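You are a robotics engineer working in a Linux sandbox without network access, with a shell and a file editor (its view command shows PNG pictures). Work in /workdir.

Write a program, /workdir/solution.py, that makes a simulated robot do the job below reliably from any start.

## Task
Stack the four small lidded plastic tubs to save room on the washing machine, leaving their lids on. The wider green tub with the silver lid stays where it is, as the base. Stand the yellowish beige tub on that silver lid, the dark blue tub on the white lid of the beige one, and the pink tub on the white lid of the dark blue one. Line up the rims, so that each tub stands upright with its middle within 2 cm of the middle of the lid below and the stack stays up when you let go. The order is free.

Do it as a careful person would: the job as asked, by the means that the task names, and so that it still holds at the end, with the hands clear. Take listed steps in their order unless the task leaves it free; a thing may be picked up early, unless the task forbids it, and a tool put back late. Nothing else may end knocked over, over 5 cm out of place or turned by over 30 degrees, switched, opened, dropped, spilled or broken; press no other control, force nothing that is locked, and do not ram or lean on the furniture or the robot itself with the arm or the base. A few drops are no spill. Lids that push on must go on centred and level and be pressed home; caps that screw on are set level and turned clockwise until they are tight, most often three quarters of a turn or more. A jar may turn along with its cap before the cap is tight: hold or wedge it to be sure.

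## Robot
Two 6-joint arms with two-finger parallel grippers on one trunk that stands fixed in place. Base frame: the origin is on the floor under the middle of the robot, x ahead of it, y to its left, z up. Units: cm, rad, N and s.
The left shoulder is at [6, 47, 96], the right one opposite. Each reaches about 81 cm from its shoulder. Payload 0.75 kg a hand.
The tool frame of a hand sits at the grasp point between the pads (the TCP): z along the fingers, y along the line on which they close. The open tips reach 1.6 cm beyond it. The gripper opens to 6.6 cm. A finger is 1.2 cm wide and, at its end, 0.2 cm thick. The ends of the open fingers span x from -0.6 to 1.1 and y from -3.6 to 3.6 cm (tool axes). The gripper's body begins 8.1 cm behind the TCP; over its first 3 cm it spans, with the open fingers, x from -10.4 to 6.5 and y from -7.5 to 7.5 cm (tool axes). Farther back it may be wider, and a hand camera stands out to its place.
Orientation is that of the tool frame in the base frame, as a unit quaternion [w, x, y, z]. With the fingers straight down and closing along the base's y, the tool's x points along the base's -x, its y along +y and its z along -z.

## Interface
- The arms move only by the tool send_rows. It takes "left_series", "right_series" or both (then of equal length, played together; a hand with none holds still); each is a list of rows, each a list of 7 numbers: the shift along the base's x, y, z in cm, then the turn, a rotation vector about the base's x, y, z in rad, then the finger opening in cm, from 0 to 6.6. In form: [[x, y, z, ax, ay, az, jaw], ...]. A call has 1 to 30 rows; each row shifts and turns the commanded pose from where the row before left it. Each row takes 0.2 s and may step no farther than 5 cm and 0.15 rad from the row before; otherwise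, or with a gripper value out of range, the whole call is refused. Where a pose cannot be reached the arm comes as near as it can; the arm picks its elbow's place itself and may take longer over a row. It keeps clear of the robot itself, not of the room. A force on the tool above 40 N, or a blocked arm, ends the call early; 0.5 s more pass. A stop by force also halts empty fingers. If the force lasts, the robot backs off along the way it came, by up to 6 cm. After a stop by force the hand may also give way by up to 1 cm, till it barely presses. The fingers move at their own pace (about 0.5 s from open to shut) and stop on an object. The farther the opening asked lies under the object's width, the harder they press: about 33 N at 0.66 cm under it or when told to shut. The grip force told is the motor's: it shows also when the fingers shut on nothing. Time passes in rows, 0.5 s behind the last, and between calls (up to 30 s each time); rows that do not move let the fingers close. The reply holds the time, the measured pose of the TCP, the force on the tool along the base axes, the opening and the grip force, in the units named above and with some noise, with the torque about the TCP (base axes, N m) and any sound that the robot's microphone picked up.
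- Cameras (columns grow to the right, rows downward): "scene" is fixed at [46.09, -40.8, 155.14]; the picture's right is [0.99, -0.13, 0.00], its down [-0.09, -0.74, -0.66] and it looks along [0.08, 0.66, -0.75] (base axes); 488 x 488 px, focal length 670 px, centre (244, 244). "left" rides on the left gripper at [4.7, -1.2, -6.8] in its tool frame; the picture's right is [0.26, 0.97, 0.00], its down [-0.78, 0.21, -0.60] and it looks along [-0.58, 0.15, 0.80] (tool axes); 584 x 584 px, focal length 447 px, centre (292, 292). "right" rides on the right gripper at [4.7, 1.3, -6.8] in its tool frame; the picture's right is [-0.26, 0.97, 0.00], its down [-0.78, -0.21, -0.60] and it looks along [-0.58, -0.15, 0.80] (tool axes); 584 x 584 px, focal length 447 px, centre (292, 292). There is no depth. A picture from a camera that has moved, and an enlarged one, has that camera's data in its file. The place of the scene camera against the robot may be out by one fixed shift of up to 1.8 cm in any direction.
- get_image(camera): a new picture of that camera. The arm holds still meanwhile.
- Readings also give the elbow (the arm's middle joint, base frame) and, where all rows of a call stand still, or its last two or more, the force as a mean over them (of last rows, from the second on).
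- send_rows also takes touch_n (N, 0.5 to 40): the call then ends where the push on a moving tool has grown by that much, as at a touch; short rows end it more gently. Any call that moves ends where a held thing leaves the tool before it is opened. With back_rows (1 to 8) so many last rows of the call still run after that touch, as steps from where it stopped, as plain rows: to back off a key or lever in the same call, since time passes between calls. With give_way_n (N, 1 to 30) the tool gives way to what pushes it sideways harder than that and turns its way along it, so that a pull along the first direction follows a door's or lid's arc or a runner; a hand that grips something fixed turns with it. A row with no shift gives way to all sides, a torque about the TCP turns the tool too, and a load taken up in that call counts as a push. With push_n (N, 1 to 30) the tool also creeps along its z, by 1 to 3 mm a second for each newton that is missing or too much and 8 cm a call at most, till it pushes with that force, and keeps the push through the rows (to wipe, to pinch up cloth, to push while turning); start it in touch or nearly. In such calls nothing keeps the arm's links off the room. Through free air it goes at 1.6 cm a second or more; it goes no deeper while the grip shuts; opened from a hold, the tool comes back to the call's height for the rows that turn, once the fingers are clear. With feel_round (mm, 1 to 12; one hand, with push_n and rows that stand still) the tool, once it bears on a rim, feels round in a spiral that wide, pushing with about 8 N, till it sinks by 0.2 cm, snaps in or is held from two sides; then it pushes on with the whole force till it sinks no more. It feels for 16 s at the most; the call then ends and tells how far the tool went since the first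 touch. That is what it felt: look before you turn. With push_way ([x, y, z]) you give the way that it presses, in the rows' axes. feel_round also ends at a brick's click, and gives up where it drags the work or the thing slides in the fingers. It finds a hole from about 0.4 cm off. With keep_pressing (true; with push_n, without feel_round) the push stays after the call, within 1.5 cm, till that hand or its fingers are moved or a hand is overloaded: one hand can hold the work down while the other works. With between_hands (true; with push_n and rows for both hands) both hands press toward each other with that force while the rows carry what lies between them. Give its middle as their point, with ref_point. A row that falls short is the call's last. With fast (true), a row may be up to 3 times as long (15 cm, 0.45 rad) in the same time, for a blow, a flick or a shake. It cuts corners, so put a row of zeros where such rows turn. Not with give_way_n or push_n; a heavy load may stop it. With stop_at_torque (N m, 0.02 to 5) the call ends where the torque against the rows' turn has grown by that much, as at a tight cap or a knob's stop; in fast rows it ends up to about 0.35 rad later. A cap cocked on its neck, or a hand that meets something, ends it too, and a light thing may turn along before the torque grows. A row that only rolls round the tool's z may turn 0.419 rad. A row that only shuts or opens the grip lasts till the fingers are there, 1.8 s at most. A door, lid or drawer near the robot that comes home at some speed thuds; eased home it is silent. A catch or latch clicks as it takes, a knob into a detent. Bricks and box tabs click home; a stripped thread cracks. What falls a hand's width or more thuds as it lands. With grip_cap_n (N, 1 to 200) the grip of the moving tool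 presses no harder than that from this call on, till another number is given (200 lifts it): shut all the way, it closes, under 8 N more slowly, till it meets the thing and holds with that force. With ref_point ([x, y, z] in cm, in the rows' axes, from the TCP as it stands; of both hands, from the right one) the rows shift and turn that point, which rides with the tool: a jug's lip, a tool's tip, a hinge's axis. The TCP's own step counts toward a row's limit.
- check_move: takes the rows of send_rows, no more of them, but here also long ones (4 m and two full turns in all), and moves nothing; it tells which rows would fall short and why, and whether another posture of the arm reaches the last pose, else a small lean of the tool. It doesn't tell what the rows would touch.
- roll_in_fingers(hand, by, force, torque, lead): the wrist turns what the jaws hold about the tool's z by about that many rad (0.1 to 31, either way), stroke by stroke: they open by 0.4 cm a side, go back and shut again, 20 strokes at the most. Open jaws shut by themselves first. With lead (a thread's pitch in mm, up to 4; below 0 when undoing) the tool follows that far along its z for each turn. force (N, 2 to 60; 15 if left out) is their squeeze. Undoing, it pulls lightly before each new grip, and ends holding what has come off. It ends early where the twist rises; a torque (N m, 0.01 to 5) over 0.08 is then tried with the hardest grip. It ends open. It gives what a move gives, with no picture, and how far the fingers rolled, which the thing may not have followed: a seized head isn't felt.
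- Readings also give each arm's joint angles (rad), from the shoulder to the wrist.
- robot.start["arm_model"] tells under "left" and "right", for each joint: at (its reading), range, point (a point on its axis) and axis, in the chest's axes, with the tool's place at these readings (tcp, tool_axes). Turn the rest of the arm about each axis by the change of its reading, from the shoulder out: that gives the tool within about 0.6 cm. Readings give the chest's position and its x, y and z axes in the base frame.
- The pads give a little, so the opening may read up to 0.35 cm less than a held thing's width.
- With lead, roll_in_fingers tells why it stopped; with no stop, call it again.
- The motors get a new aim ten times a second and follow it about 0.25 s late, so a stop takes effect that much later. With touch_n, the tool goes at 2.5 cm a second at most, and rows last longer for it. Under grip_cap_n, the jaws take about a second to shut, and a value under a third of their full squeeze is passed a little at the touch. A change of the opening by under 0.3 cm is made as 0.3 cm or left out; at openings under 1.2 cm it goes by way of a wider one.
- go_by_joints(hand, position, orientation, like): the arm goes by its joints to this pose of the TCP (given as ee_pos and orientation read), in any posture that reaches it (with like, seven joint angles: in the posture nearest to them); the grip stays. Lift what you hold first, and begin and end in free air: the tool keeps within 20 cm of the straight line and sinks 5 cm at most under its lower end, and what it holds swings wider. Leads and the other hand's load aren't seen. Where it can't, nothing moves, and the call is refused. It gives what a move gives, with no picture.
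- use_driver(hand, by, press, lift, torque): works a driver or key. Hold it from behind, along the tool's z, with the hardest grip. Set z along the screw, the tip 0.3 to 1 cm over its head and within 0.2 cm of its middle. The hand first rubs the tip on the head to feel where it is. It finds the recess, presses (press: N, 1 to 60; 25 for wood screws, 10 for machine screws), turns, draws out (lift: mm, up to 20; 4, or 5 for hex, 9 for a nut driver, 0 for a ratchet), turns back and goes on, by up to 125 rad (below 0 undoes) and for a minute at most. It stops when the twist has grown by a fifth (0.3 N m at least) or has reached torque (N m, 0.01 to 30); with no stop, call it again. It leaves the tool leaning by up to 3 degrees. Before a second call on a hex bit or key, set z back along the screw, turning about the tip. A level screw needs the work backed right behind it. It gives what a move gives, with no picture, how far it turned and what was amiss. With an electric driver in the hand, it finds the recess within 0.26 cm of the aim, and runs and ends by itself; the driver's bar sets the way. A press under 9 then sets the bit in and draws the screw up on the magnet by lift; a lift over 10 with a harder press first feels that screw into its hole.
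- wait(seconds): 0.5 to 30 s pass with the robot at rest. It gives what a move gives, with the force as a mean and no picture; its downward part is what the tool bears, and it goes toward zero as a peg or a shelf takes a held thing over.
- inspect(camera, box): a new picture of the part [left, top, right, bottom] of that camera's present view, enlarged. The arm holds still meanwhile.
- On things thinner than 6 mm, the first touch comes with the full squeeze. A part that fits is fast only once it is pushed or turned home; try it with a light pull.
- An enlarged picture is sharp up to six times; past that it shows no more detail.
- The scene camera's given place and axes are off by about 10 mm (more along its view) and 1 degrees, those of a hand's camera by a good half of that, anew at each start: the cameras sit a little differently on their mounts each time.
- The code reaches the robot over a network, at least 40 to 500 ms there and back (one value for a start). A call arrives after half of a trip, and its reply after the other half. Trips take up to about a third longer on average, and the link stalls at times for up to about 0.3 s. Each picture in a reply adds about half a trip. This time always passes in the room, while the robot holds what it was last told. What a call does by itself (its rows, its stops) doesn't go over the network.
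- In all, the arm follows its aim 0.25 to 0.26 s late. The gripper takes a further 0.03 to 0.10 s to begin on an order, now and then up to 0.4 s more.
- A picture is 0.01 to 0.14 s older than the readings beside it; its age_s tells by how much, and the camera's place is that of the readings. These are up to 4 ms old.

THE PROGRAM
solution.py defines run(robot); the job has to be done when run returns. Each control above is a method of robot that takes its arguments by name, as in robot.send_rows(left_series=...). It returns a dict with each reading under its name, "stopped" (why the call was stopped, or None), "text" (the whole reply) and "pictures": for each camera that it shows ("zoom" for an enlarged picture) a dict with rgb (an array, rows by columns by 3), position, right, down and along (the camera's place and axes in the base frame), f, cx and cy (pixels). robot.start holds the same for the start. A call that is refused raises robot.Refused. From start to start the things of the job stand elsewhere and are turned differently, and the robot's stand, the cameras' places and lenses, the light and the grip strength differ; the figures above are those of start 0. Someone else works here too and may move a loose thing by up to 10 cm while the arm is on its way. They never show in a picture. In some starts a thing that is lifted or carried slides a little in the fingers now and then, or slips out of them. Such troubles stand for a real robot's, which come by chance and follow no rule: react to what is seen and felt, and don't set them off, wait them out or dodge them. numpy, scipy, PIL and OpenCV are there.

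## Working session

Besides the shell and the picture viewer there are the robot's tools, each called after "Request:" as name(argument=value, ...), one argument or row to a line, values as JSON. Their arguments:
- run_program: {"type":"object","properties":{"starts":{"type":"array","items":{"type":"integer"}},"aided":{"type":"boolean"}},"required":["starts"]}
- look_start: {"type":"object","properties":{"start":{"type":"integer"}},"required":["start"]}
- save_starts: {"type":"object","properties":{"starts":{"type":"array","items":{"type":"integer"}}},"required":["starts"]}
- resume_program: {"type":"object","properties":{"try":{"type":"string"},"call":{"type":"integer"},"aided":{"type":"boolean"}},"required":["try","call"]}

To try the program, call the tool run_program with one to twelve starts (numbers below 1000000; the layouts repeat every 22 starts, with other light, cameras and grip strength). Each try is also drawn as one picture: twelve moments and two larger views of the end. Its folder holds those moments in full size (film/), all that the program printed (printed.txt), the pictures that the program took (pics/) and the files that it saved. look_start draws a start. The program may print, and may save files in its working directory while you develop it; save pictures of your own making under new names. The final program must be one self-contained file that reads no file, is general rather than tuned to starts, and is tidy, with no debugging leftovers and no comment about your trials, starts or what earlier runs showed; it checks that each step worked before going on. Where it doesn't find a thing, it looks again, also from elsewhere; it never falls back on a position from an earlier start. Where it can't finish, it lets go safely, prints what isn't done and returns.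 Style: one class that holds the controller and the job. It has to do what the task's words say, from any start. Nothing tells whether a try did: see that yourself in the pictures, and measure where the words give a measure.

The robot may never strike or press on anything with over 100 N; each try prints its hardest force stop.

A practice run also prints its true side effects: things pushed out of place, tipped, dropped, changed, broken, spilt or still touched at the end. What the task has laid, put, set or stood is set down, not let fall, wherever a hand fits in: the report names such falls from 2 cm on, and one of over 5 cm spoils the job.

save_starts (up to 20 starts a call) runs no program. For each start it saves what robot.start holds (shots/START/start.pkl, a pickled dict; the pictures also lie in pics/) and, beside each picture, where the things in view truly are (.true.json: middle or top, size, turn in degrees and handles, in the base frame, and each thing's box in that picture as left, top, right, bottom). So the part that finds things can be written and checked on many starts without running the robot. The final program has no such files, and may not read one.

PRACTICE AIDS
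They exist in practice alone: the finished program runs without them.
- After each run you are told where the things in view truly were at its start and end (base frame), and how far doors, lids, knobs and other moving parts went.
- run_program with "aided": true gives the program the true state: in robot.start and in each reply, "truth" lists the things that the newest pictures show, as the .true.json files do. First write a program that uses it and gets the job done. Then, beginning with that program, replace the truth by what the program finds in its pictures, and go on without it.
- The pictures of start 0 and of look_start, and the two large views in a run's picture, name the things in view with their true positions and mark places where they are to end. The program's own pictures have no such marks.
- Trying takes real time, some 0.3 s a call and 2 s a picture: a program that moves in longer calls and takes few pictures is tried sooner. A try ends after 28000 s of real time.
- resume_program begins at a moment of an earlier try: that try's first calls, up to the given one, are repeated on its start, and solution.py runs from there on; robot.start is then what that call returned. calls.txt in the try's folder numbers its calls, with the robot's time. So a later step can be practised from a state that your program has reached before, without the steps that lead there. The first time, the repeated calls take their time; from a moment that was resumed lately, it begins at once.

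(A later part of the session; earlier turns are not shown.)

Request:
run_program(
  starts=[2200,2201,2202,2203,2204,2205,2206,2207,2208,2209,2210,2211],
)

```text
start 2200: the program ran to its end; ended at 261 s after 165 calls; force stops 0; side effects: none; picture: runs/017_start2200/film.png
truly, at the start (base frame, cm): body butter jar middle [62.3, -10.0, 87.5], turned 90.0 degrees; clay mask lid middle [64.3, 3.0, 89.8], turned 90.0 degrees; night cream jar middle [62.3, 16.0, 87.0], turned 90.0 degrees; body butter lid middle [62.3, -10.0, 90.8], turned 90.0 degrees; sugar scrub jar middle [52.3, -2.0, 87.0], turned 90.0 degrees; night cream lid middle [62.3, 16.0, 89.8], turned 90.0 degrees; sugar scrub lid middle [52.3, -2.0, 89.8], turned 90.0 degrees; washing machine soap drawer middle [45.3, 13.6, 77.0], slid to 0.0 (shut 0.0, open 20.0); tumble dryer start button middle [35.0, 32.5, 76.0], slid to -0.0 (shut 0.0, open 0.2); washing machine program dial middle [36.2, -4.5, 77.6], turned to -0.0 degrees (shut 0.0, open 315.0); clay mask jar middle [64.3, 3.0, 87.0], turned 90.0 degrees; tumble dryer power button middle [35.0, 43.0, 76.0], slid to -0.0 (shut 0.0, open 0.2); tap spout middle [76.5, -70.0, 113.0], turned to 0.0 degrees (shut 0.0, open 60.0)
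truly, at the end (base frame, cm): body butter jar middle [64.1, 3.2, 93.0], turned 98.0 degrees; clay mask lid middle [64.3, 3.0, 89.8], turned 90.0 degrees; night cream jar middle [63.9, 2.7, 99.0], turned 83.0 degrees; body butter lid middle [64.1, 3.2, 96.3], turned 98.0 degrees; sugar scrub jar middle [63.6, 2.8, 104.4], turned 100.0 degrees; night cream lid middle [63.9, 2.7, 101.7], turned 83.0 degrees; dosing cup middle [51.9, -23.0, 88.5], turned 90.0 degrees; sugar scrub lid middle [63.6, 2.8, 107.2], turned 100.0 degrees; washing machine soap drawer middle [45.3, 13.6, 77.0], slid to 0.0 (shut 0.0, open 20.0); washing machine program dial middle [36.2, -4.5, 77.6], turned to -0.0 degrees (shut 0.0, open 315.0); clay mask jar middle [64.3, 3.0, 87.0], turned 90.0 degrees; jug of liquid wash middle [71.9, -23.0, 91.5], turned -90.0 degrees; glass cleaner spray trigger middle [80.6, 20.7, 107.5], turned to -0.0 degrees (shut 0.0, open 20.0); glass cleaner spray middle [80.6, 17.0, 98.5], turned -90.0 degrees; limescale remover spray trigger middle [80.6, 4.7, 107.5], turned to -0.0 degrees (shut 0.0, open 20.0)
truly, parts that move: washing machine soap drawer slides from 0 (shut) to 200 (open) mm: 0 at the start, 0 to 0 on the way, 0 at the end; tumble dryer start button slides from 0 (shut) to 2 (open) mm: -0 at the start, -0 to -0 on the way, -0 at the end; washing machine program dial turns from 0 (shut) to 315 (open) degrees: -0 at the start, -0 to -0 on the way, -0 at the end; tumble dryer power button slides from 0 (shut) to 2 (open) mm: -0 at the start, -0 to -0 on the way, -0 at the end; tap spout turns from 0 (shut) to 60 (open) degrees: 0 at the start, 0 to 0 on the way, 0 at the end; tumble dryer program dial turns from 0 (shut) to 315 (open) degrees: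 -0 at the start, -0 to -0 on the way, -0 at the end; glass cleaner spray trigger turns from 0 (shut) to 20 (open) degrees: -0 at the start, -0 to -0 on the way, -0 at the end; limescale remover spray trigger turns from 0 (shut) to 20 (open) degrees: -0 at the start, -0 to -0 on the way, -0 at the end
The tubs are stacked, 0.2, 0.6, 0.3 cm off the middles of the lids below.

start 2201: the program ran to its end; ended at 259 s after 126 calls; force stops 0; side effects: none; picture: runs/017_start2201/film.png
truly, at the start (base frame, cm): body butter jar middle [55.0, -16.9, 87.5], turned 90.0 degrees; clay mask lid middle [57.0, -3.9, 89.8], turned 90.0 degrees; night cream jar middle [55.0, 9.1, 87.0], turned 90.0 degrees; body butter lid middle [55.0, -16.9, 90.8], turned 90.0 degrees; sugar scrub jar middle [45.0, -8.9, 87.0], turned 90.0 degrees; night cream lid middle [55.0, 9.1, 89.8], turned 90.0 degrees; sugar scrub lid middle [45.0, -8.9, 89.8], turned 90.0 degrees; washing machine program dial middle [36.2, -4.5, 77.6], turned to -0.0 degrees (shut 0.0, open 315.0); washing machine soap drawer middle [45.3, 13.6, 77.0], slid to 0.0 (shut 0.0, open 20.0); clay mask jar middle [57.0, -3.9, 87.0], turned 90.0 degrees; tumble dryer start button middle [35.0, 32.5, 76.0], slid to -0.0 (shut 0.0, open 0.2)
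truly, at the end (base frame, cm): body butter jar middle [56.7, -3.7, 93.0], turned 98.0 degrees; clay mask lid middle [57.0, -3.9, 89.8], turned 90.0 degrees; night cream jar middle [56.3, -3.9, 99.0], turned 82.0 degrees; body butter lid middle [56.7, -3.7, 96.3], turned 98.0 degrees; sugar scrub jar middle [56.2, -4.0, 104.4], turned 86.0 degrees; night cream lid middle [56.3, -3.9, 101.7], turned 82.0 degrees; dosing cup middle [44.6, -29.9, 88.5], turned 90.0 degrees; sugar scrub lid middle [56.2, -4.0, 107.2], turned 86.0 degrees; washing machine power button middle [37.0, -20.0, 76.0], slid to -0.0 (shut 0.0, open 0.2); washing machine soap drawer middle [45.3, 13.6, 77.0], slid to 0.0 (shut 0.0, open 20.0); jug of liquid wash middle [64.6, -29.9, 91.5], turned -90.0 degrees; washing machine program dial middle [36.2, -4.5, 77.6], turned to -0.0 degrees (shut 0.0, open 315.0); clay mask jar middle [57.0, -3.9, 87.0], turned 90.0 degrees; glass cleaner spray trigger middle [80.6, 20.7, 107.5], turned to -0.0 degrees (shut 0.0, open 20.0)
truly, parts that move: washing machine program dial turns from 0 (shut) to 315 (open) degrees: -0 at the start, -0 to -0 on the way, -0 at the end; washing machine soap drawer slides from 0 (shut) to 200 (open) mm: 0 at the start, 0 to 0 on the way, 0 at the end; tumble dryer start button slides from 0 (shut) to 2 (open) mm: -0 at the start, -0 to -0 on the way, -0 at the end; tumble dryer power button slides from 0 (shut) to 2 (open) mm: -0 at the start, -0 to -0 on the way, -0 at the end; washing machine power button slides from 0 (shut) to 2 (open) mm: -0 at the start, -0 to -0 on the way, -0 at the end; washing machine start button slides from 0 (shut) to 2 (open) mm: -0 at the start, -0 to -0 on the way, -0 at the end; glass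 cleaner spray trigger turns from 0 (shut) to 20 (open) degrees: -0 at the start, -0 to -0 on the way, -0 at the end; washer tap lever turns from 0 (shut) to 90 (open) degrees: -0 at the start, -0 to -0 on the way, -0 at the end
The tubs are stacked, 0.3, 0.4, 0.2 cm off the middles of the lids below.

start 2202: the program ran to its end; ended at 240 s after 159 calls; force stops 0; side effects: none; picture: runs/017_start2202/film.png
truly, at the start (base frame, cm): body butter jar middle [50.8, -5.0, 87.5], turned 90.0 degrees; clay mask lid middle [52.8, 8.0, 89.8], turned 90.0 degrees; night cream jar middle [50.8, 21.0, 87.0], turned 90.0 degrees; body butter lid middle [50.8, -5.0, 90.8], turned 90.0 degrees; sugar scrub jar middle [40.8, 3.0, 87.0], turned 90.0 degrees; night cream lid middle [50.8, 21.0, 89.8], turned 90.0 degrees; sugar scrub lid middle [40.8, 3.0, 89.8], turned 90.0 degrees; clay mask jar middle [52.8, 8.0, 87.0], turned 90.0 degrees; washing machine soap drawer middle [45.3, 18.6, 77.0], slid to 0.0 (shut 0.0, open 20.0); tumble dryer start button middle [35.0, 37.5, 76.0], slid to -0.0 (shut 0.0, open 0.2); washing machine program dial middle [36.2, 0.5, 77.6], turned to -0.0 degrees (shut 0.0, open 315.0); tumble dryer power button middle [35.0, 48.0, 76.0], slid to -0.0 (shut 0.0, open 0.2)
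truly, at the end (base frame, cm): body butter jar middle [52.8, 8.4, 93.0], turned 97.0 degrees; clay mask lid middle [52.8, 8.0, 89.8], turned 90.0 degrees; night cream jar middle [53.0, 8.3, 99.0], turned 83.0 degrees; body butter lid middle [52.8, 8.4, 96.3], turned 97.0 degrees; sugar scrub jar middle [53.0, 8.7, 104.4], turned 102.0 degrees; night cream lid middle [53.0, 8.3, 101.7], turned 83.0 degrees; dosing cup middle [40.4, -18.0, 88.5], turned 90.0 degrees; sugar scrub lid middle [53.0, 8.7, 107.2], turned 102.0 degrees; jug of liquid wash middle [60.4, -18.0, 91.5], turned -90.0 degrees; washing machine program dial middle [36.2, 0.5, 77.6], turned to -0.0 degrees (shut 0.0, open 315.0); washing machine soap drawer middle [45.3, 18.6, 77.0], slid to 0.0 (shut 0.0, open 20.0); clay mask jar middle [52.8, 8.0, 87.0], turned 90.0 degrees
truly, parts that move: washing machine soap drawer slides from 0 (shut) to 200 (open) mm: 0 at the start, 0 to 0 on the way, 0 at the end; tumble dryer start button slides from 0 (shut) to 2 (open) mm: -0 at the start, -0 to -0 on the way, -0 at the end; washing machine program dial turns from 0 (shut) to 315 (open) degrees: -0 at the start, -0 to -0 on the way, -0 at the end; tumble dryer power button slides from 0 (shut) to 2 (open) mm: -0 at the start, -0 to -0 on the way, -0 at the end; tumble dryer program dial turns from 0 (shut) to 315 (open) degrees: -0 at the start, -0 to -0 on the way, -0 at the end; washing machine power button slides from 0 (shut) to 2 (open) mm: -0 at the start, -0 to -0 on the way, -0 at the end; washing machine start button slides from 0 (shut) to 2 (open) mm: -0 at the start, -0 to -0 on the way, -0 at the end; limescale remover spray trigger turns from 0 (shut) to 20 (open) degrees: -0 at the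 start, -0 to -0 on the way, -0 at the end
The tubs are stacked, 0.4, 0.2, 0.3 cm off the middles of the lids below.

start 2203: the program ran to its end; ended at 272 s after 148 calls; force stops 0; side effects: none; picture: runs/017_start2203/film.png
truly, at the start (base frame, cm): body butter jar middle [55.0, -14.1, 87.5], turned 90.0 degrees; clay mask lid middle [57.0, -1.1, 89.8], turned 90.0 degrees; night cream jar middle [55.0, 11.9, 87.0], turned 90.0 degrees; body butter lid middle [55.0, -14.1, 90.8], turned 90.0 degrees; sugar scrub jar middle [45.0, -6.1, 87.0], turned 90.0 degrees; night cream lid middle [55.0, 11.9, 89.8], turned 90.0 degrees; sugar scrub lid middle [45.0, -6.1, 89.8], turned 90.0 degrees; dosing cup middle [44.6, -27.1, 88.5], turned 90.0 degrees; washing machine soap drawer middle [45.3, 13.6, 77.0], slid to 0.0 (shut 0.0, open 20.0); washing machine program dial middle [36.2, -4.5, 77.6], turned to -0.0 degrees (shut 0.0, open 315.0); clay mask jar middle [57.0, -1.1, 87.0], turned 90.0 degrees; washing machine power button middle [37.0, -20.0, 76.0], slid to -0.0 (shut 0.0, open 0.2); tumble dryer start button middle [35.0, 32.5, 76.0], slid to -0.0 (shut 0.0, open 0.2); washing machine start button middle [37.0, -30.5, 76.0], slid to -0.0 (shut 0.0, open 0.2); jug of liquid wash middle [64.6, -27.1, 91.5], turned -90.0 degrees
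truly, at the end (base frame, cm): body butter jar middle [56.7, -1.0, 93.0], turned 104.0 degrees; clay mask lid middle [57.0, -1.1, 89.8], turned 90.0 degrees; night cream jar middle [56.2, -1.2, 99.0], turned 80.0 degrees; body butter lid middle [56.7, -1.0, 96.3], turned 104.0 degrees; sugar scrub jar middle [56.2, -1.2, 104.4], turned 89.0 degrees; night cream lid middle [56.2, -1.2, 101.7], turned 80.0 degrees; dosing cup middle [44.6, -27.1, 88.5], turned 90.0 degrees; sugar scrub lid middle [56.2, -1.2, 107.2], turned 89.0 degrees; washing machine power button middle [37.0, -20.0, 76.0], slid to -0.0 (shut 0.0, open 0.2); washing machine soap drawer middle [45.3, 13.6, 77.0], slid to 0.0 (shut 0.0, open 20.0); washing machine program dial middle [36.2, -4.5, 77.6], turned to -0.0 degrees (shut 0.0, open 315.0); jug of liquid wash middle [64.6, -27.1, 91.5], turned -90.0 degrees; clay mask jar middle [57.0, -1.1, 87.0], turned 90.0 degrees
truly, parts that move: washing machine soap drawer slides from 0 (shut) to 200 (open) mm: 0 at the start, 0 to 0 on the way, 0 at the end; washing machine program dial turns from 0 (shut) to 315 (open) degrees: -0 at the start, -0 to -0 on the way, -0 at the end; washing machine power button slides from 0 (shut) to 2 (open) mm: -0 at the start, -0 to -0 on the way, -0 at the end; tumble dryer start button slides from 0 (shut) to 2 (open) mm: -0 at the start, -0 to -0 on the way, -0 at the end; washing machine start button slides from 0 (shut) to 2 (open) mm: -0 at the start, -0 to -0 on the way, -0 at the end; tumble dryer program dial turns from 0 (shut) to 315 (open) degrees: -0 at the start, -0 to -0 on the way, -0 at the end; tumble dryer power button slides from 0 (shut) to 2 (open) mm: -0 at the start, -0 to -0 on the way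, -0 at the end; washer tap lever turns from 0 (shut) to 90 (open) degrees: -0 at the start, -0 to -0 on the way, -0 at the end
Setback: the pink tub has slid in the fingers.
The tubs are stacked, 0.3, 0.5, 0.1 cm off the middles of the lids below.

start 2204: the program ran to its end; ended at 246 s after 156 calls; force stops 0; side effects: none; picture: runs/017_start2204/film.png
truly, at the start (base frame, cm): body butter jar middle [55.0, -13.5, 87.5], turned 90.0 degrees; clay mask lid middle [57.0, -0.5, 89.8], turned 90.0 degrees; night cream jar middle [55.0, 12.5, 87.0], turned 90.0 degrees; body butter lid middle [55.0, -13.5, 90.8], turned 90.0 degrees; sugar scrub jar middle [45.0, -5.5, 87.0], turned 90.0 degrees; night cream lid middle [55.0, 12.5, 89.8], turned 90.0 degrees; sugar scrub lid middle [45.0, -5.5, 89.8], turned 90.0 degrees; washing machine soap drawer middle [45.3, 13.6, 77.0], slid to 0.0 (shut 0.0, open 20.0); dosing cup middle [44.6, -26.5, 88.5], turned 90.0 degrees; tumble dryer start button middle [35.0, 32.5, 76.0], slid to -0.0 (shut 0.0, open 0.2); washing machine program dial middle [36.2, -4.5, 77.6], turned to -0.0 degrees (shut 0.0, open 315.0); clay mask jar middle [57.0, -0.5, 87.0], turned 90.0 degrees; washing machine power button middle [37.0, -20.0, 76.0], slid to -0.0 (shut 0.0, open 0.2); tumble dryer power button middle [35.0, 43.0, 76.0], slid to -0.0 (shut 0.0, open 0.2); washing machine start button middle [37.0, -30.5, 76.0], slid to -0.0 (shut 0.0, open 0.2)
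truly, at the end (base frame, cm): body butter jar middle [56.7, -0.7, 93.0], turned 99.0 degrees; clay mask lid middle [57.1, -0.4, 89.8], turned 90.0 degrees; night cream jar middle [56.4, -0.7, 99.0], turned 80.0 degrees; body butter lid middle [56.7, -0.7, 96.3], turned 99.0 degrees; sugar scrub jar middle [56.3, -0.9, 104.4], turned 86.0 degrees; night cream lid middle [56.4, -0.7, 101.7], turned 80.0 degrees; dosing cup middle [44.6, -26.5, 88.5], turned 90.0 degrees; sugar scrub lid middle [56.3, -0.9, 107.2], turned 86.0 degrees; washing machine power button middle [37.0, -20.0, 76.0], slid to -0.0 (shut 0.0, open 0.2); washing machine soap drawer middle [45.3, 13.6, 77.0], slid to 0.0 (shut 0.0, open 20.0); washing machine start button middle [37.0, -30.5, 76.0], slid to -0.0 (shut 0.0, open 0.2); jug of liquid wash middle [64.6, -26.5, 91.5], turned -90.0 degrees; washing machine program dial middle [36.2, -4.5, 77.6], turned to -0.0 degrees (shut 0.0, open 315.0); clay mask jar middle [57.1, -0.4, 87.0], turned 90.0 degrees
truly, parts that move: washing machine soap drawer slides from 0 (shut) to 200 (open) mm: 0 at the start, 0 to 0 on the way, 0 at the end; tumble dryer start button slides from 0 (shut) to 2 (open) mm: -0 at the start, -0 to -0 on the way, -0 at the end; washing machine program dial turns from 0 (shut) to 315 (open) degrees: -0 at the start, -0 to -0 on the way, -0 at the end; washing machine power button slides from 0 (shut) to 2 (open) mm: -0 at the start, -0 to -0 on the way, -0 at the end; tumble dryer power button slides from 0 (shut) to 2 (open) mm: -0 at the start, -0 to -0 on the way, -0 at the end; washing machine start button slides from 0 (shut) to 2 (open) mm: -0 at the start, -0 to -0 on the way, -0 at the end; tumble dryer program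 dial turns from 0 (shut) to 315 (open) degrees: -0 at the start, -0 to -0 on the way, -0 at the end; limescale remover spray trigger turns from 0 (shut) to 20 (open) degrees: -0 at the start, -0 to -0 on the way, -0 at the end
The tubs are stacked, 0.4, 0.3, 0.2 cm off the middles of the lids below.

start 2205: the program ran to its end; ended at 294 s after 154 calls; force stops 0; side effects: none; picture: runs/017_start2205/film.png
truly, at the start (base frame, cm): body butter jar middle [55.0, -6.2, 87.5], turned 90.0 degrees; clay mask lid middle [57.0, 6.8, 89.8], turned 90.0 degrees; night cream jar middle [55.0, 19.8, 87.0], turned 90.0 degrees; body butter lid middle [55.0, -6.2, 90.8], turned 90.0 degrees; sugar scrub jar middle [45.0, 1.8, 87.0], turned 90.0 degrees; night cream lid middle [55.0, 19.8, 89.8], turned 90.0 degrees; sugar scrub lid middle [45.0, 1.8, 89.8], turned 90.0 degrees; washing machine soap drawer middle [45.3, 13.6, 77.0], slid to 0.0 (shut 0.0, open 20.0); clay mask jar middle [57.0, 6.8, 87.0], turned 90.0 degrees; tumble dryer start button middle [35.0, 32.5, 76.0], slid to -0.0 (shut 0.0, open 0.2); washing machine program dial middle [36.2, -4.5, 77.6], turned to -0.0 degrees (shut 0.0, open 315.0); tumble dryer power button middle [35.0, 43.0, 76.0], slid to -0.0 (shut 0.0, open 0.2); dosing cup middle [44.6, -19.2, 88.5], turned 90.0 degrees; tap spout middle [76.5, -70.0, 113.0], turned to 0.0 degrees (shut 0.0, open 60.0)
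truly, at the end (base frame, cm): body butter jar middle [57.1, 6.8, 93.0], turned 114.0 degrees; clay mask lid middle [57.0, 6.8, 89.8], turned 90.0 degrees; night cream jar middle [57.1, 6.9, 99.0], turned 82.0 degrees; body butter lid middle [57.1, 6.8, 96.3], turned 114.0 degrees; sugar scrub jar middle [56.9, 7.0, 104.4], turned 101.0 degrees; night cream lid middle [57.1, 6.9, 101.7], turned 82.0 degrees; dosing cup middle [44.6, -19.2, 88.5], turned 90.0 degrees; sugar scrub lid middle [56.9, 7.0, 107.2], turned 101.0 degrees; washing machine program dial middle [36.2, -4.5, 77.6], turned to -0.0 degrees (shut 0.0, open 315.0); jug of liquid wash middle [64.6, -19.2, 91.5], turned -90.0 degrees; washing machine soap drawer middle [45.3, 13.6, 77.0], slid to 0.0 (shut 0.0, open 20.0); clay mask jar middle [57.0, 6.8, 87.0], turned 90.0 degrees
truly, parts that move: washing machine soap drawer slides from 0 (shut) to 200 (open) mm: 0 at the start, 0 to 0 on the way, 0 at the end; tumble dryer start button slides from 0 (shut) to 2 (open) mm: -0 at the start, -0 to -0 on the way, -0 at the end; washing machine program dial turns from 0 (shut) to 315 (open) degrees: -0 at the start, -0 to -0 on the way, -0 at the end; tumble dryer power button slides from 0 (shut) to 2 (open) mm: -0 at the start, -0 to -0 on the way, -0 at the end; tap spout turns from 0 (shut) to 60 (open) degrees: 0 at the start, 0 to 0 on the way, 0 at the end; tumble dryer program dial turns from 0 (shut) to 315 (open) degrees: -0 at the start, -0 to -0 on the way, -0 at the end; washing machine power button slides from 0 (shut) to 2 (open) mm: -0 at the start, -0 to -0 on the way, -0 at the end; washing machine start button slides from 0 (shut) to 2 (open) mm: -0 at the start, -0 to -0 on the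 way, -0 at the end
The tubs are stacked, 0.1, 0.1, 0.2 cm off the middles of the lids below.

start 2206: the program ran to its end; ended at 296 s after 166 calls; force stops 0; side effects: none; picture: runs/017_start2206/film.png
truly, at the start (base frame, cm): body butter jar middle [63.5, -20.0, 87.5], turned 90.0 degrees; clay mask lid middle [65.5, -7.0, 89.8], turned 90.0 degrees; night cream jar middle [63.5, 6.0, 87.0], turned 90.0 degrees; body butter lid middle [63.5, -20.0, 90.8], turned 90.0 degrees; sugar scrub jar middle [53.5, -12.0, 87.0], turned 90.0 degrees; night cream lid middle [63.5, 6.0, 89.8], turned 90.0 degrees; dosing cup middle [53.1, -33.0, 88.5], turned 90.0 degrees; sugar scrub lid middle [53.5, -12.0, 89.8], turned 90.0 degrees; washing machine program dial middle [36.2, -14.5, 77.6], turned to -0.0 degrees (shut 0.0, open 315.0); washing machine power button middle [37.0, -30.0, 76.0], slid to -0.0 (shut 0.0, open 0.2); washing machine soap drawer middle [45.3, 3.6, 77.0], slid to 0.0 (shut 0.0, open 20.0); tumble dryer start button middle [35.0, 22.5, 76.0], slid to -0.0 (shut 0.0, open 0.2); washing machine start button middle [37.0, -40.5, 76.0], slid to -0.0 (shut 0.0, open 0.2); clay mask jar middle [65.5, -7.0, 87.0], turned 90.0 degrees; tumble dryer power button middle [35.0, 33.0, 76.0], slid to -0.0 (shut 0.0, open 0.2); jug of liquid wash middle [73.1, -33.0, 91.5], turned -90.0 degrees
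truly, at the end (base frame, cm): body butter jar middle [65.5, -6.7, 93.0], turned 99.0 degrees; clay mask lid middle [65.5, -7.0, 89.8], turned 90.0 degrees; night cream jar middle [65.2, -7.0, 99.0], turned 65.0 degrees; body butter lid middle [65.5, -6.7, 96.3], turned 99.0 degrees; sugar scrub jar middle [64.8, -7.4, 104.4], turned 88.0 degrees; night cream lid middle [65.2, -7.0, 101.7], turned 65.0 degrees; dosing cup middle [53.1, -33.0, 88.5], turned 90.0 degrees; sugar scrub lid middle [64.8, -7.4, 107.2], turned 88.0 degrees; washing machine program dial middle [36.2, -14.5, 77.6], turned to -0.0 degrees (shut 0.0, open 315.0); washing machine soap drawer middle [45.3, 3.6, 77.0], slid to 0.0 (shut 0.0, open 20.0); clay mask jar middle [65.5, -7.0, 87.0], turned 90.0 degrees; jug of liquid wash middle [73.1, -33.0, 91.5], turned -90.0 degrees; glass cleaner spray trigger middle [80.6, 10.7, 107.5], turned to -0.0 degrees (shut 0.0, open 20.0); glass cleaner spray middle [80.6, 7.0, 98.5], turned -90.0 degrees; limescale remover spray trigger middle [80.6, -5.3, 107.5], turned to -0.0 degrees (shut 0.0, open 20.0); hand-wash bowl middle [74.6, 35.0, 90.1], turned 90.0 degrees
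truly, parts that move: washing machine program dial turns from 0 (shut) to 315 (open) degrees: -0 at the start, -0 to -0 on the way, -0 at the end; washing machine power button slides from 0 (shut) to 2 (open) mm: -0 at the start, -0 to -0 on the way, -0 at the end; washing machine soap drawer slides from 0 (shut) to 200 (open) mm: 0 at the start, 0 to 0 on the way, 0 at the end; tumble dryer start button slides from 0 (shut) to 2 (open) mm: -0 at the start, -0 to -0 on the way, -0 at the end; washing machine start button slides from 0 (shut) to 2 (open) mm: -0 at the start, -0 to -0 on the way, -0 at the end; tumble dryer power button slides from 0 (shut) to 2 (open) mm: -0 at the start, -0 to -0 on the way, -0 at the end; glass cleaner spray trigger turns from 0 (shut) to 20 (open) degrees: -0 at the start, -0 to -0 on the way, -0 at the end; limescale remover spray trigger turns from 0 (shut) to 20 (open) degrees: -0 at the start, -0 to -0 on the way, -0 at the end
The tubs are stacked, 0.2, 0.4, 0.5 cm off the middles of the lids below.

start 2207: the program ran to its end; ended at 250 s after 165 calls; force stops 0; side effects: none; picture: runs/017_start2207/film.png
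truly, at the start (base frame, cm): body butter jar middle [61.1, 0.0, 87.5], turned 90.0 degrees; clay mask lid middle [63.1, 13.0, 89.8], turned 90.0 degrees; night cream jar middle [61.1, 26.0, 87.0], turned 90.0 degrees; body butter lid middle [61.1, 0.0, 90.8], turned 90.0 degrees; sugar scrub jar middle [51.1, 8.0, 87.0], turned 90.0 degrees; night cream lid middle [61.1, 26.0, 89.8], turned 90.0 degrees; washing machine soap drawer middle [45.3, 23.6, 77.0], slid to 0.0 (shut 0.0, open 20.0); sugar scrub lid middle [51.1, 8.0, 89.8], turned 90.0 degrees; clay mask jar middle [63.1, 13.0, 87.0], turned 90.0 degrees; glass cleaner spray middle [80.6, 27.0, 98.5], turned -90.0 degrees; washing machine program dial middle [36.2, 5.5, 77.6], turned to -0.0 degrees (shut 0.0, open 315.0); limescale remover spray trigger middle [80.6, 14.7, 107.5], turned to -0.0 degrees (shut 0.0, open 20.0); tap spout middle [76.5, -60.0, 113.0], turned to 0.0 degrees (shut 0.0, open 60.0); hand-wash bowl middle [74.6, 55.0, 90.1], turned 90.0 degrees; limescale remover spray middle [80.6, 11.0, 98.5], turned -90.0 degrees
truly, at the end (base frame, cm): body butter jar middle [63.4, 13.2, 93.0], turned 100.0 degrees; clay mask lid middle [63.1, 13.0, 89.8], turned 90.0 degrees; night cream jar middle [63.4, 13.2, 99.0], turned 81.0 degrees; body butter lid middle [63.4, 13.2, 96.3], turned 100.0 degrees; sugar scrub jar middle [63.5, 13.2, 104.4], turned 101.0 degrees; night cream lid middle [63.5, 13.2, 101.7], turned 81.0 degrees; dosing cup middle [50.7, -13.0, 88.5], turned 90.0 degrees; sugar scrub lid middle [63.5, 13.2, 107.2], turned 101.0 degrees; washing machine soap drawer middle [45.3, 23.6, 77.0], slid to 0.0 (shut 0.0, open 20.0); clay mask jar middle [63.1, 13.0,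 87.0], turned 90.0 degrees; jug of liquid wash middle [70.7, -13.0, 91.5], turned -90.0 degrees; glass cleaner spray trigger middle [80.6, 30.7, 107.5], turned to -0.0 degrees (shut 0.0, open 20.0)
truly, parts that move: washing machine soap drawer slides from 0 (shut) to 200 (open) mm: 0 at the start, 0 to 0 on the way, 0 at the end; washing machine program dial turns from 0 (shut) to 315 (open) degrees: -0 at the start, -0 to -0 on the way, -0 at the end; limescale remover spray trigger turns from 0 (shut) to 20 (open) degrees: -0 at the start, -0 to -0 on the way, -0 at the end; tap spout turns from 0 (shut) to 60 (open) degrees: 0 at the start, 0 to 0 on the way, 0 at the end; tumble dryer start button slides from 0 (shut) to 2 (open) mm: -0 at the start, -0 to -0 on the way, -0 at the end; tumble dryer power button slides from 0 (shut) to 2 (open) mm: -0 at the start, -0 to -0 on the way, -0 at the end; glass cleaner spray trigger turns from 0 (shut) to 20 (open) degrees: -0 at the start, -0 to -0 on the way, -0 at the end; washing machine start button slides from 0 (shut) to 2 (open) mm: -0 at the start, -0 to -0 on the way, -0 at the end
The tubs are stacked, 0.5, 0.1, 0.1 cm off the middles of the lids below.

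start 2208: the program ran to its end; ended at 319 s after 184 calls; force stops 0; side effects: none; picture: runs/017_start2208/film.png
truly, at the start (base frame, cm): body butter jar middle [55.0, -5.7, 87.5], turned 90.0 degrees; clay mask lid middle [57.0, 7.3, 89.8], turned 90.0 degrees; night cream jar middle [55.0, 20.3, 87.0], turned 90.0 degrees; body butter lid middle [55.0, -5.7, 90.8], turned 90.0 degrees; sugar scrub jar middle [45.0, 2.3, 87.0], turned 90.0 degrees; night cream lid middle [55.0, 20.3, 89.8], turned 90.0 degrees; dosing cup middle [44.6, -18.7, 88.5], turned 90.0 degrees; sugar scrub lid middle [45.0, 2.3, 89.8], turned 90.0 degrees; washing machine program dial middle [36.2, -4.5, 77.6], turned to -0.0 degrees (shut 0.0, open 315.0); washing machine power button middle [37.0, -20.0, 76.0], slid to -0.0 (shut 0.0, open 0.2); washing machine start button middle [37.0, -30.5, 76.0], slid to -0.0 (shut 0.0, open 0.2); jug of liquid wash middle [64.6, -18.7, 91.5], turned -90.0 degrees; washing machine soap drawer middle [45.3, 13.6, 77.0], slid to 0.0 (shut 0.0, open 20.0); clay mask jar middle [57.0, 7.3, 87.0], turned 90.0 degrees; tumble dryer start button middle [35.0, 32.5, 76.0], slid to -0.0 (shut 0.0, open 0.2); tumble dryer power button middle [35.0, 43.0, 76.0], slid to -0.0 (shut 0.0, open 0.2)
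truly, at the end (base frame, cm): body butter jar middle [57.2, 7.5, 93.0], turned 113.0 degrees; clay mask lid middle [57.1, 7.2, 89.8], turned 90.0 degrees; night cream jar middle [57.0, 7.6, 99.0], turned 83.0 degrees; body butter lid middle [57.2, 7.5, 96.3], turned 113.0 degrees; sugar scrub jar middle [57.0, 7.8, 104.4], turned 102.0 degrees; night cream lid middle [57.0, 7.6, 101.7], turned 83.0 degrees; dosing cup middle [44.6, -18.7, 88.5], turned 90.0 degrees; sugar scrub lid middle [57.0, 7.9, 107.2], turned 102.0 degrees; washing machine program dial middle [36.2, -4.5, 77.6], turned to -0.0 degrees (shut 0.0, open 315.0); jug of liquid wash middle [64.6, -18.7, 91.5], turned -90.0 degrees; washing machine soap drawer middle [45.3, 13.6, 77.0], slid to 0.0 (shut 0.0, open 20.0); clay mask jar middle [57.1, 7.2, 87.0], turned 90.0 degrees
truly, parts that move: washing machine program dial turns from 0 (shut) to 315 (open) degrees: -0 at the start, -0 to -0 on the way, -0 at the end; washing machine power button slides from 0 (shut) to 2 (open) mm: -0 at the start, -0 to -0 on the way, -0 at the end; washing machine start button slides from 0 (shut) to 2 (open) mm: -0 at the start, -0 to -0 on the way, -0 at the end; washing machine soap drawer slides from 0 (shut) to 200 (open) mm: 0 at the start, 0 to 0 on the way, 0 at the end; tumble dryer start button slides from 0 (shut) to 2 (open) mm: -0 at the start, -0 to -0 on the way, -0 at the end; tumble dryer power button slides from 0 (shut) to 2 (open) mm: -0 at the start, -0 to -0 on the way, -0 at the end; tumble dryer program dial turns from 0 (shut) to 315 (open) degrees: -0 at the start, -0 to -0 on the way, -0 at the end; limescale remover spray trigger turns from 0 (shut) to 20 (open) degrees: -0 at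 the start, -0 to -0 on the way, -0 at the end
The tubs are stacked, 0.3, 0.2, 0.3 cm off the middles of the lids below.

start 2209: the program ran to its end; ended at 255 s after 152 calls; force stops 0; side effects: none; picture: runs/017_start2209/film.png
truly, at the start (base frame, cm): body butter jar middle [55.0, -5.8, 87.5], turned 90.0 degrees; clay mask lid middle [57.0, 7.2, 89.8], turned 90.0 degrees; night cream jar middle [55.0, 20.2, 87.0], turned 90.0 degrees; body butter lid middle [55.0, -5.8, 90.8], turned 90.0 degrees; sugar scrub jar middle [45.0, 2.2, 87.0], turned 90.0 degrees; night cream lid middle [55.0, 20.2, 89.8], turned 90.0 degrees; sugar scrub lid middle [45.0, 2.2, 89.8], turned 90.0 degrees; washing machine soap drawer middle [45.3, 13.6, 77.0], slid to 0.0 (shut 0.0, open 20.0); clay mask jar middle [57.0, 7.2, 87.0], turned 90.0 degrees; tumble dryer start button middle [35.0, 32.5, 76.0], slid to -0.0 (shut 0.0, open 0.2); washing machine program dial middle [36.2, -4.5, 77.6], turned to -0.0 degrees (shut 0.0, open 315.0); tumble dryer power button middle [35.0, 43.0, 76.0], slid to -0.0 (shut 0.0, open 0.2); dosing cup middle [44.6, -18.8, 88.5], turned 90.0 degrees
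truly, at the end (base frame, cm): body butter jar middle [56.9, 7.1, 93.0], turned 116.0 degrees; clay mask lid middle [57.0, 7.2, 89.8], turned 90.0 degrees; night cream jar middle [56.9, 7.2, 99.0], turned 80.0 degrees; body butter lid middle [56.9, 7.1, 96.3], turned 116.0 degrees; sugar scrub jar middle [56.7, 7.6, 104.4], turned 101.0 degrees; night cream lid middle [56.9, 7.2, 101.7], turned 80.0 degrees; dosing cup middle [44.6, -18.8, 88.5], turned 90.0 degrees; sugar scrub lid middle [56.7, 7.6, 107.2], turned 101.0 degrees; tumble dryer start button middle [35.0, 32.5, 76.0], slid to -0.0 (shut 0.0, open 0.2); washing machine program dial middle [36.2, -4.5, 77.6], turned to -0.0 degrees (shut 0.0, open 315.0); washing machine power button middle [37.0, -20.0, 76.0], slid to -0.0 (shut 0.0, open 0.2); jug of liquid wash middle [64.6, -18.8, 91.5], turned -90.0 degrees; washing machine soap drawer middle [45.3, 13.6, 77.0], slid to 0.0 (shut 0.0, open 20.0); clay mask jar middle [57.0, 7.2, 87.0], turned 90.0 degrees; washing machine start button middle [37.0, -30.5, 76.0], slid to -0.0 (shut 0.0, open 0.2); tumble dryer program dial middle [34.2, 58.5, 77.6], turned to -0.0 degrees (shut 0.0, open 315.0)
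truly, parts that move: washing machine soap drawer slides from 0 (shut) to 200 (open) mm: 0 at the start, 0 to 0 on the way, 0 at the end; tumble dryer start button slides from 0 (shut) to 2 (open) mm: -0 at the start, -0 to -0 on the way, -0 at the end; washing machine program dial turns from 0 (shut) to 315 (open) degrees: -0 at the start, -0 to -0 on the way, -0 at the end; tumble dryer power button slides from 0 (shut) to 2 (open) mm: -0 at the start, -0 to -0 on the way, -0 at the end; tumble dryer program dial turns from 0 (shut) to 315 (open) degrees: -0 at the start, -0 to -0 on the way, -0 at the end; tap spout turns from 0 (shut) to 60 (open) degrees: 0 at the start, 0 to 0 on the way, 0 at the end; washing machine power button slides from 0 (shut) to 2 (open) mm: -0 at the start, -0 to -0 on the way, -0 at the end; washing machine start button slides from 0 (shut) to 2 (open) mm: -0 at the start, -0 to -0 on the way, -0 at the end
The tubs are stacked, 0.1, 0.2, 0.3 cm off the middles of the lids below.

start 2210: the program ran to its end; ended at 316 s after 165 calls; force stops 0; side effects: none; picture: runs/017_start2210/film.png
truly, at the start (base frame, cm): body butter jar middle [55.3, -10.0, 87.5], turned 90.0 degrees; clay mask lid middle [57.3, 3.0, 89.8], turned 90.0 degrees; night cream jar middle [55.3, 16.0, 87.0], turned 90.0 degrees; body butter lid middle [55.3, -10.0, 90.8], turned 90.0 degrees; sugar scrub jar middle [45.3, -2.0, 87.0], turned 90.0 degrees; night cream lid middle [55.3, 16.0, 89.8], turned 90.0 degrees; sugar scrub lid middle [45.3, -2.0, 89.8], turned 90.0 degrees; washing machine program dial middle [41.2, -4.5, 77.6], turned to -0.0 degrees (shut 0.0, open 315.0); clay mask jar middle [57.3, 3.0, 87.0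], turned 90.0 degrees; washing machine soap drawer middle [50.3, 13.6, 77.0], slid to 0.0 (shut 0.0, open 20.0); tumble dryer start button middle [40.0, 32.5, 76.0], slid to -0.0 (shut 0.0, open 0.2); dosing cup middle [44.9, -23.0, 88.5], turned 90.0 degrees
truly, at the end (base frame, cm): body butter jar middle [57.3, 3.1, 93.0], turned 72.0 degrees; clay mask lid middle [57.3, 3.0, 89.8], turned 90.0 degrees; night cream jar middle [57.1, 3.1, 99.0], turned 83.0 degrees; body butter lid middle [57.3, 3.1, 96.3], turned 72.0 degrees; sugar scrub jar middle [56.9, 3.4, 104.4], turned 94.0 degrees; night cream lid middle [57.1, 3.1, 101.7], turned 83.0 degrees; dosing cup middle [44.9, -23.0, 88.5], turned 90.0 degrees; sugar scrub lid middle [56.9, 3.4, 107.2], turned 94.0 degrees; washing machine program dial middle [41.2, -4.5, 77.6], turned to -0.0 degrees (shut 0.0, open 315.0); jug of liquid wash middle [64.9, -23.0, 91.5], turned -90.0 degrees; tumble dryer start button middle [40.0, 32.5, 76.0], slid to -0.0 (shut 0.0, open 0.2); washing machine soap drawer middle [50.3, 13.6, 77.0], slid to 0.0 (shut 0.0, open 20.0); clay mask jar middle [57.3, 3.0, 87.0], turned 90.0 degrees
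truly, parts that move: washing machine program dial turns from 0 (shut) to 315 (open) degrees: -0 at the start, -0 to -0 on the way, -0 at the end; washing machine soap drawer slides from 0 (shut) to 200 (open) mm: 0 at the start, 0 to 0 on the way, 0 at the end; tumble dryer start button slides from 0 (shut) to 2 (open) mm: -0 at the start, -0 to -0 on the way, -0 at the end; tumble dryer power button slides from 0 (shut) to 2 (open) mm: -0 at the start, -0 to -0 on the way, -0 at the end; washing machine start button slides from 0 (shut) to 2 (open) mm: -0 at the start, -0 to -0 on the way, -0 at the end; washing machine power button slides from 0 (shut) to 2 (open) mm: -0 at the start, -0 to -0 on the way, -0 at the end; limescale remover spray trigger turns from 0 (shut) to 20 (open) degrees: -0 at the start, -0 to -0 on the way, -0 at the end; washer tap lever turns from 0 (shut) to 90 (open) degrees: -0 at the start, -0 to -0 on the way, -0 at the end
Setback: the right arm's move is cut short: stopped in row 6 (right hand): the held thing left the tool; the commanded pose is now the measured one.
Setback: the left arm's move is cut short: stopped in row 6 (left hand): the held thing left the tool; the commanded pose is now the measured one.
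The tubs are stacked, 0.2, 0.2, 0.3 cm off the middles of the lids below.

start 2211: the program ran to its end; ended at 264 s after 171 calls; force stops 0; side effects: none; picture: runs/017_start2211/film.png
truly, at the start (base frame, cm): body butter jar middle [60.1, -20.0, 87.5], turned 90.0 degrees; clay mask lid middle [62.1, -7.0, 89.8], turned 90.0 degrees; night cream jar middle [60.1, 6.0, 87.0], turned 90.0 degrees; body butter lid middle [60.1, -20.0, 90.8], turned 90.0 degrees; sugar scrub jar middle [50.1, -12.0, 87.0], turned 90.0 degrees; night cream lid middle [60.1, 6.0, 89.8], turned 90.0 degrees; sugar scrub lid middle [50.1, -12.0, 89.8], turned 90.0 degrees; dosing cup middle [49.7, -33.0, 88.5], turned 90.0 degrees; washing machine program dial middle [36.2, -14.5, 77.6], turned to -0.0 degrees (shut 0.0, open 315.0); washing machine power button middle [37.0, -30.0, 76.0], slid to -0.0 (shut 0.0, open 0.2); washing machine soap drawer middle [45.3, 3.6, 77.0], slid to 0.0 (shut 0.0, open 20.0); washing machine start button middle [37.0, -40.5, 76.0], slid to -0.0 (shut 0.0, open 0.2); tumble dryer start button middle [35.0, 22.5, 76.0], slid to -0.0 (shut 0.0, open 0.2); clay mask jar middle [62.1, -7.0, 87.0], turned 90.0 degrees; jug of liquid wash middle [69.7, -33.0, 91.5], turned -90.0 degrees; tumble dryer power button middle [35.0, 33.0, 76.0], slid to -0.0 (shut 0.0, open 0.2)
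truly, at the end (base frame, cm): body butter jar middle [62.0, -6.6, 93.0], turned 100.0 degrees; clay mask lid middle [62.1, -7.0, 89.8], turned 90.0 degrees; night cream jar middle [61.7, -6.9, 99.0], turned 69.0 degrees; body butter lid middle [62.0, -6.6, 96.3], turned 100.0 degrees; sugar scrub jar middle [61.3, -6.9, 104.4], turned 90.0 degrees; night cream lid middle [61.7, -6.9, 101.7], turned 69.0 degrees; dosing cup middle [49.7, -33.0, 88.5], turned 90.0 degrees; sugar scrub lid middle [61.3, -6.9, 107.2], turned 90.0 degrees; washing machine program dial middle [36.2, -14.5, 77.6], turned to -0.0 degrees (shut 0.0, open 315.0); washing machine soap drawer middle [45.3, 3.6, 77.0], slid to 0.0 (shut 0.0, open 20.0); clay mask jar middle [62.1, -7.0, 87.0], turned 90.0 degrees; jug of liquid wash middle [69.7, -33.0, 91.5], turned -90.0 degrees; glass cleaner spray trigger middle [80.6, 10.7, 107.5], turned to -0.0 degrees (shut 0.0, open 20.0); glass cleaner spray middle [80.6, 7.0, 98.5], turned -90.0 degrees
truly, parts that move: washing machine program dial turns from 0 (shut) to 315 (open) degrees: -0 at the start, -0 to -0 on the way, -0 at the end; washing machine power button slides from 0 (shut) to 2 (open) mm: -0 at the start, -0 to -0 on the way, -0 at the end; washing machine soap drawer slides from 0 (shut) to 200 (open) mm: 0 at the start, 0 to 0 on the way, 0 at the end; washing machine start button slides from 0 (shut) to 2 (open) mm: -0 at the start, -0 to -0 on the way, -0 at the end; tumble dryer start button slides from 0 (shut) to 2 (open) mm: -0 at the start, -0 to -0 on the way, -0 at the end; tumble dryer power button slides from 0 (shut) to 2 (open) mm: -0 at the start, -0 to -0 on the way, -0 at the end; glass cleaner spray trigger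 turns from 0 (shut) to 20 (open) degrees: -0 at the start, -0 to -0 on the way, -0 at the end; limescale remover spray trigger turns from 0 (shut) to 20 (open) degrees: -0 at the start, -0 to -0 on the way, -0 at the end
The tubs are stacked, 0.3, 0.4, 0.3 cm off the middles of the lids below.
```

View /workdir/runs/017_start2210/film.png

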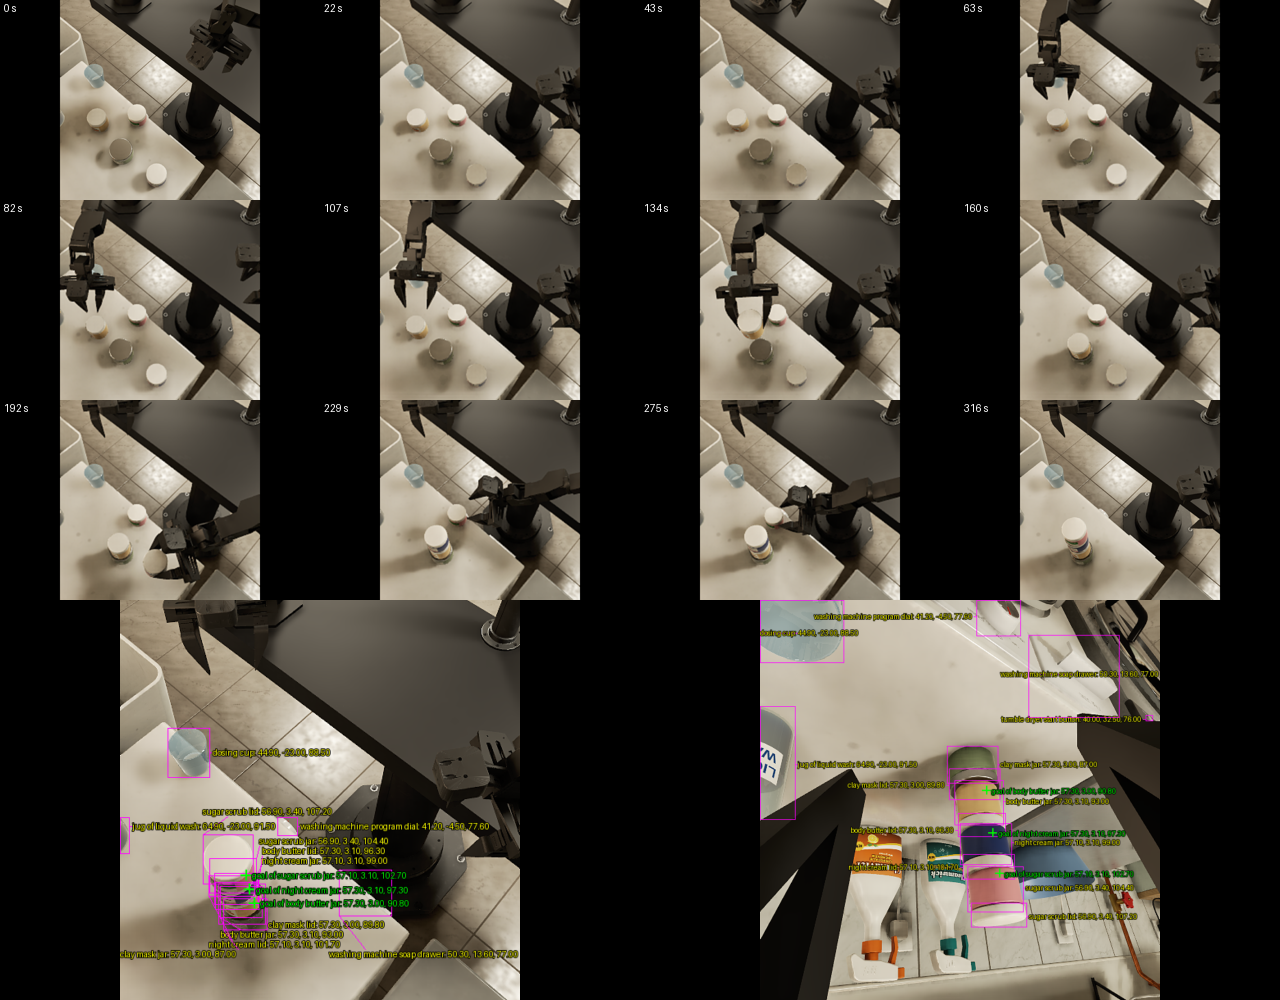

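```bash
cd /workdir/runs/017_start2210; ls; cat printed.txt; grep -n -i "left the tool\|thud\|stopped" calls.txt | head; sed -n 1,5p calls.txt
```

```text
calls.txt
film
film.png
pics
printed.txt
solution.py
Setback: the right arm's move is cut short: stopped in row 6 (right hand): the held thing left the tool; the commanded pose is now the measured one.
Setback: the left arm's move is cut short: stopped in row 6 (left hand): the held thing left the tool; the commanded pose is now the measured one.
The tubs are stacked, 0.2, 0.2, 0.3 cm off the middles of the lids below.
1 1.0 s go_by_joints
2 4.7 s send_rows
3 7.8 s send_rows
4 8.2 s get_image
5 11.4 s send_rows
```

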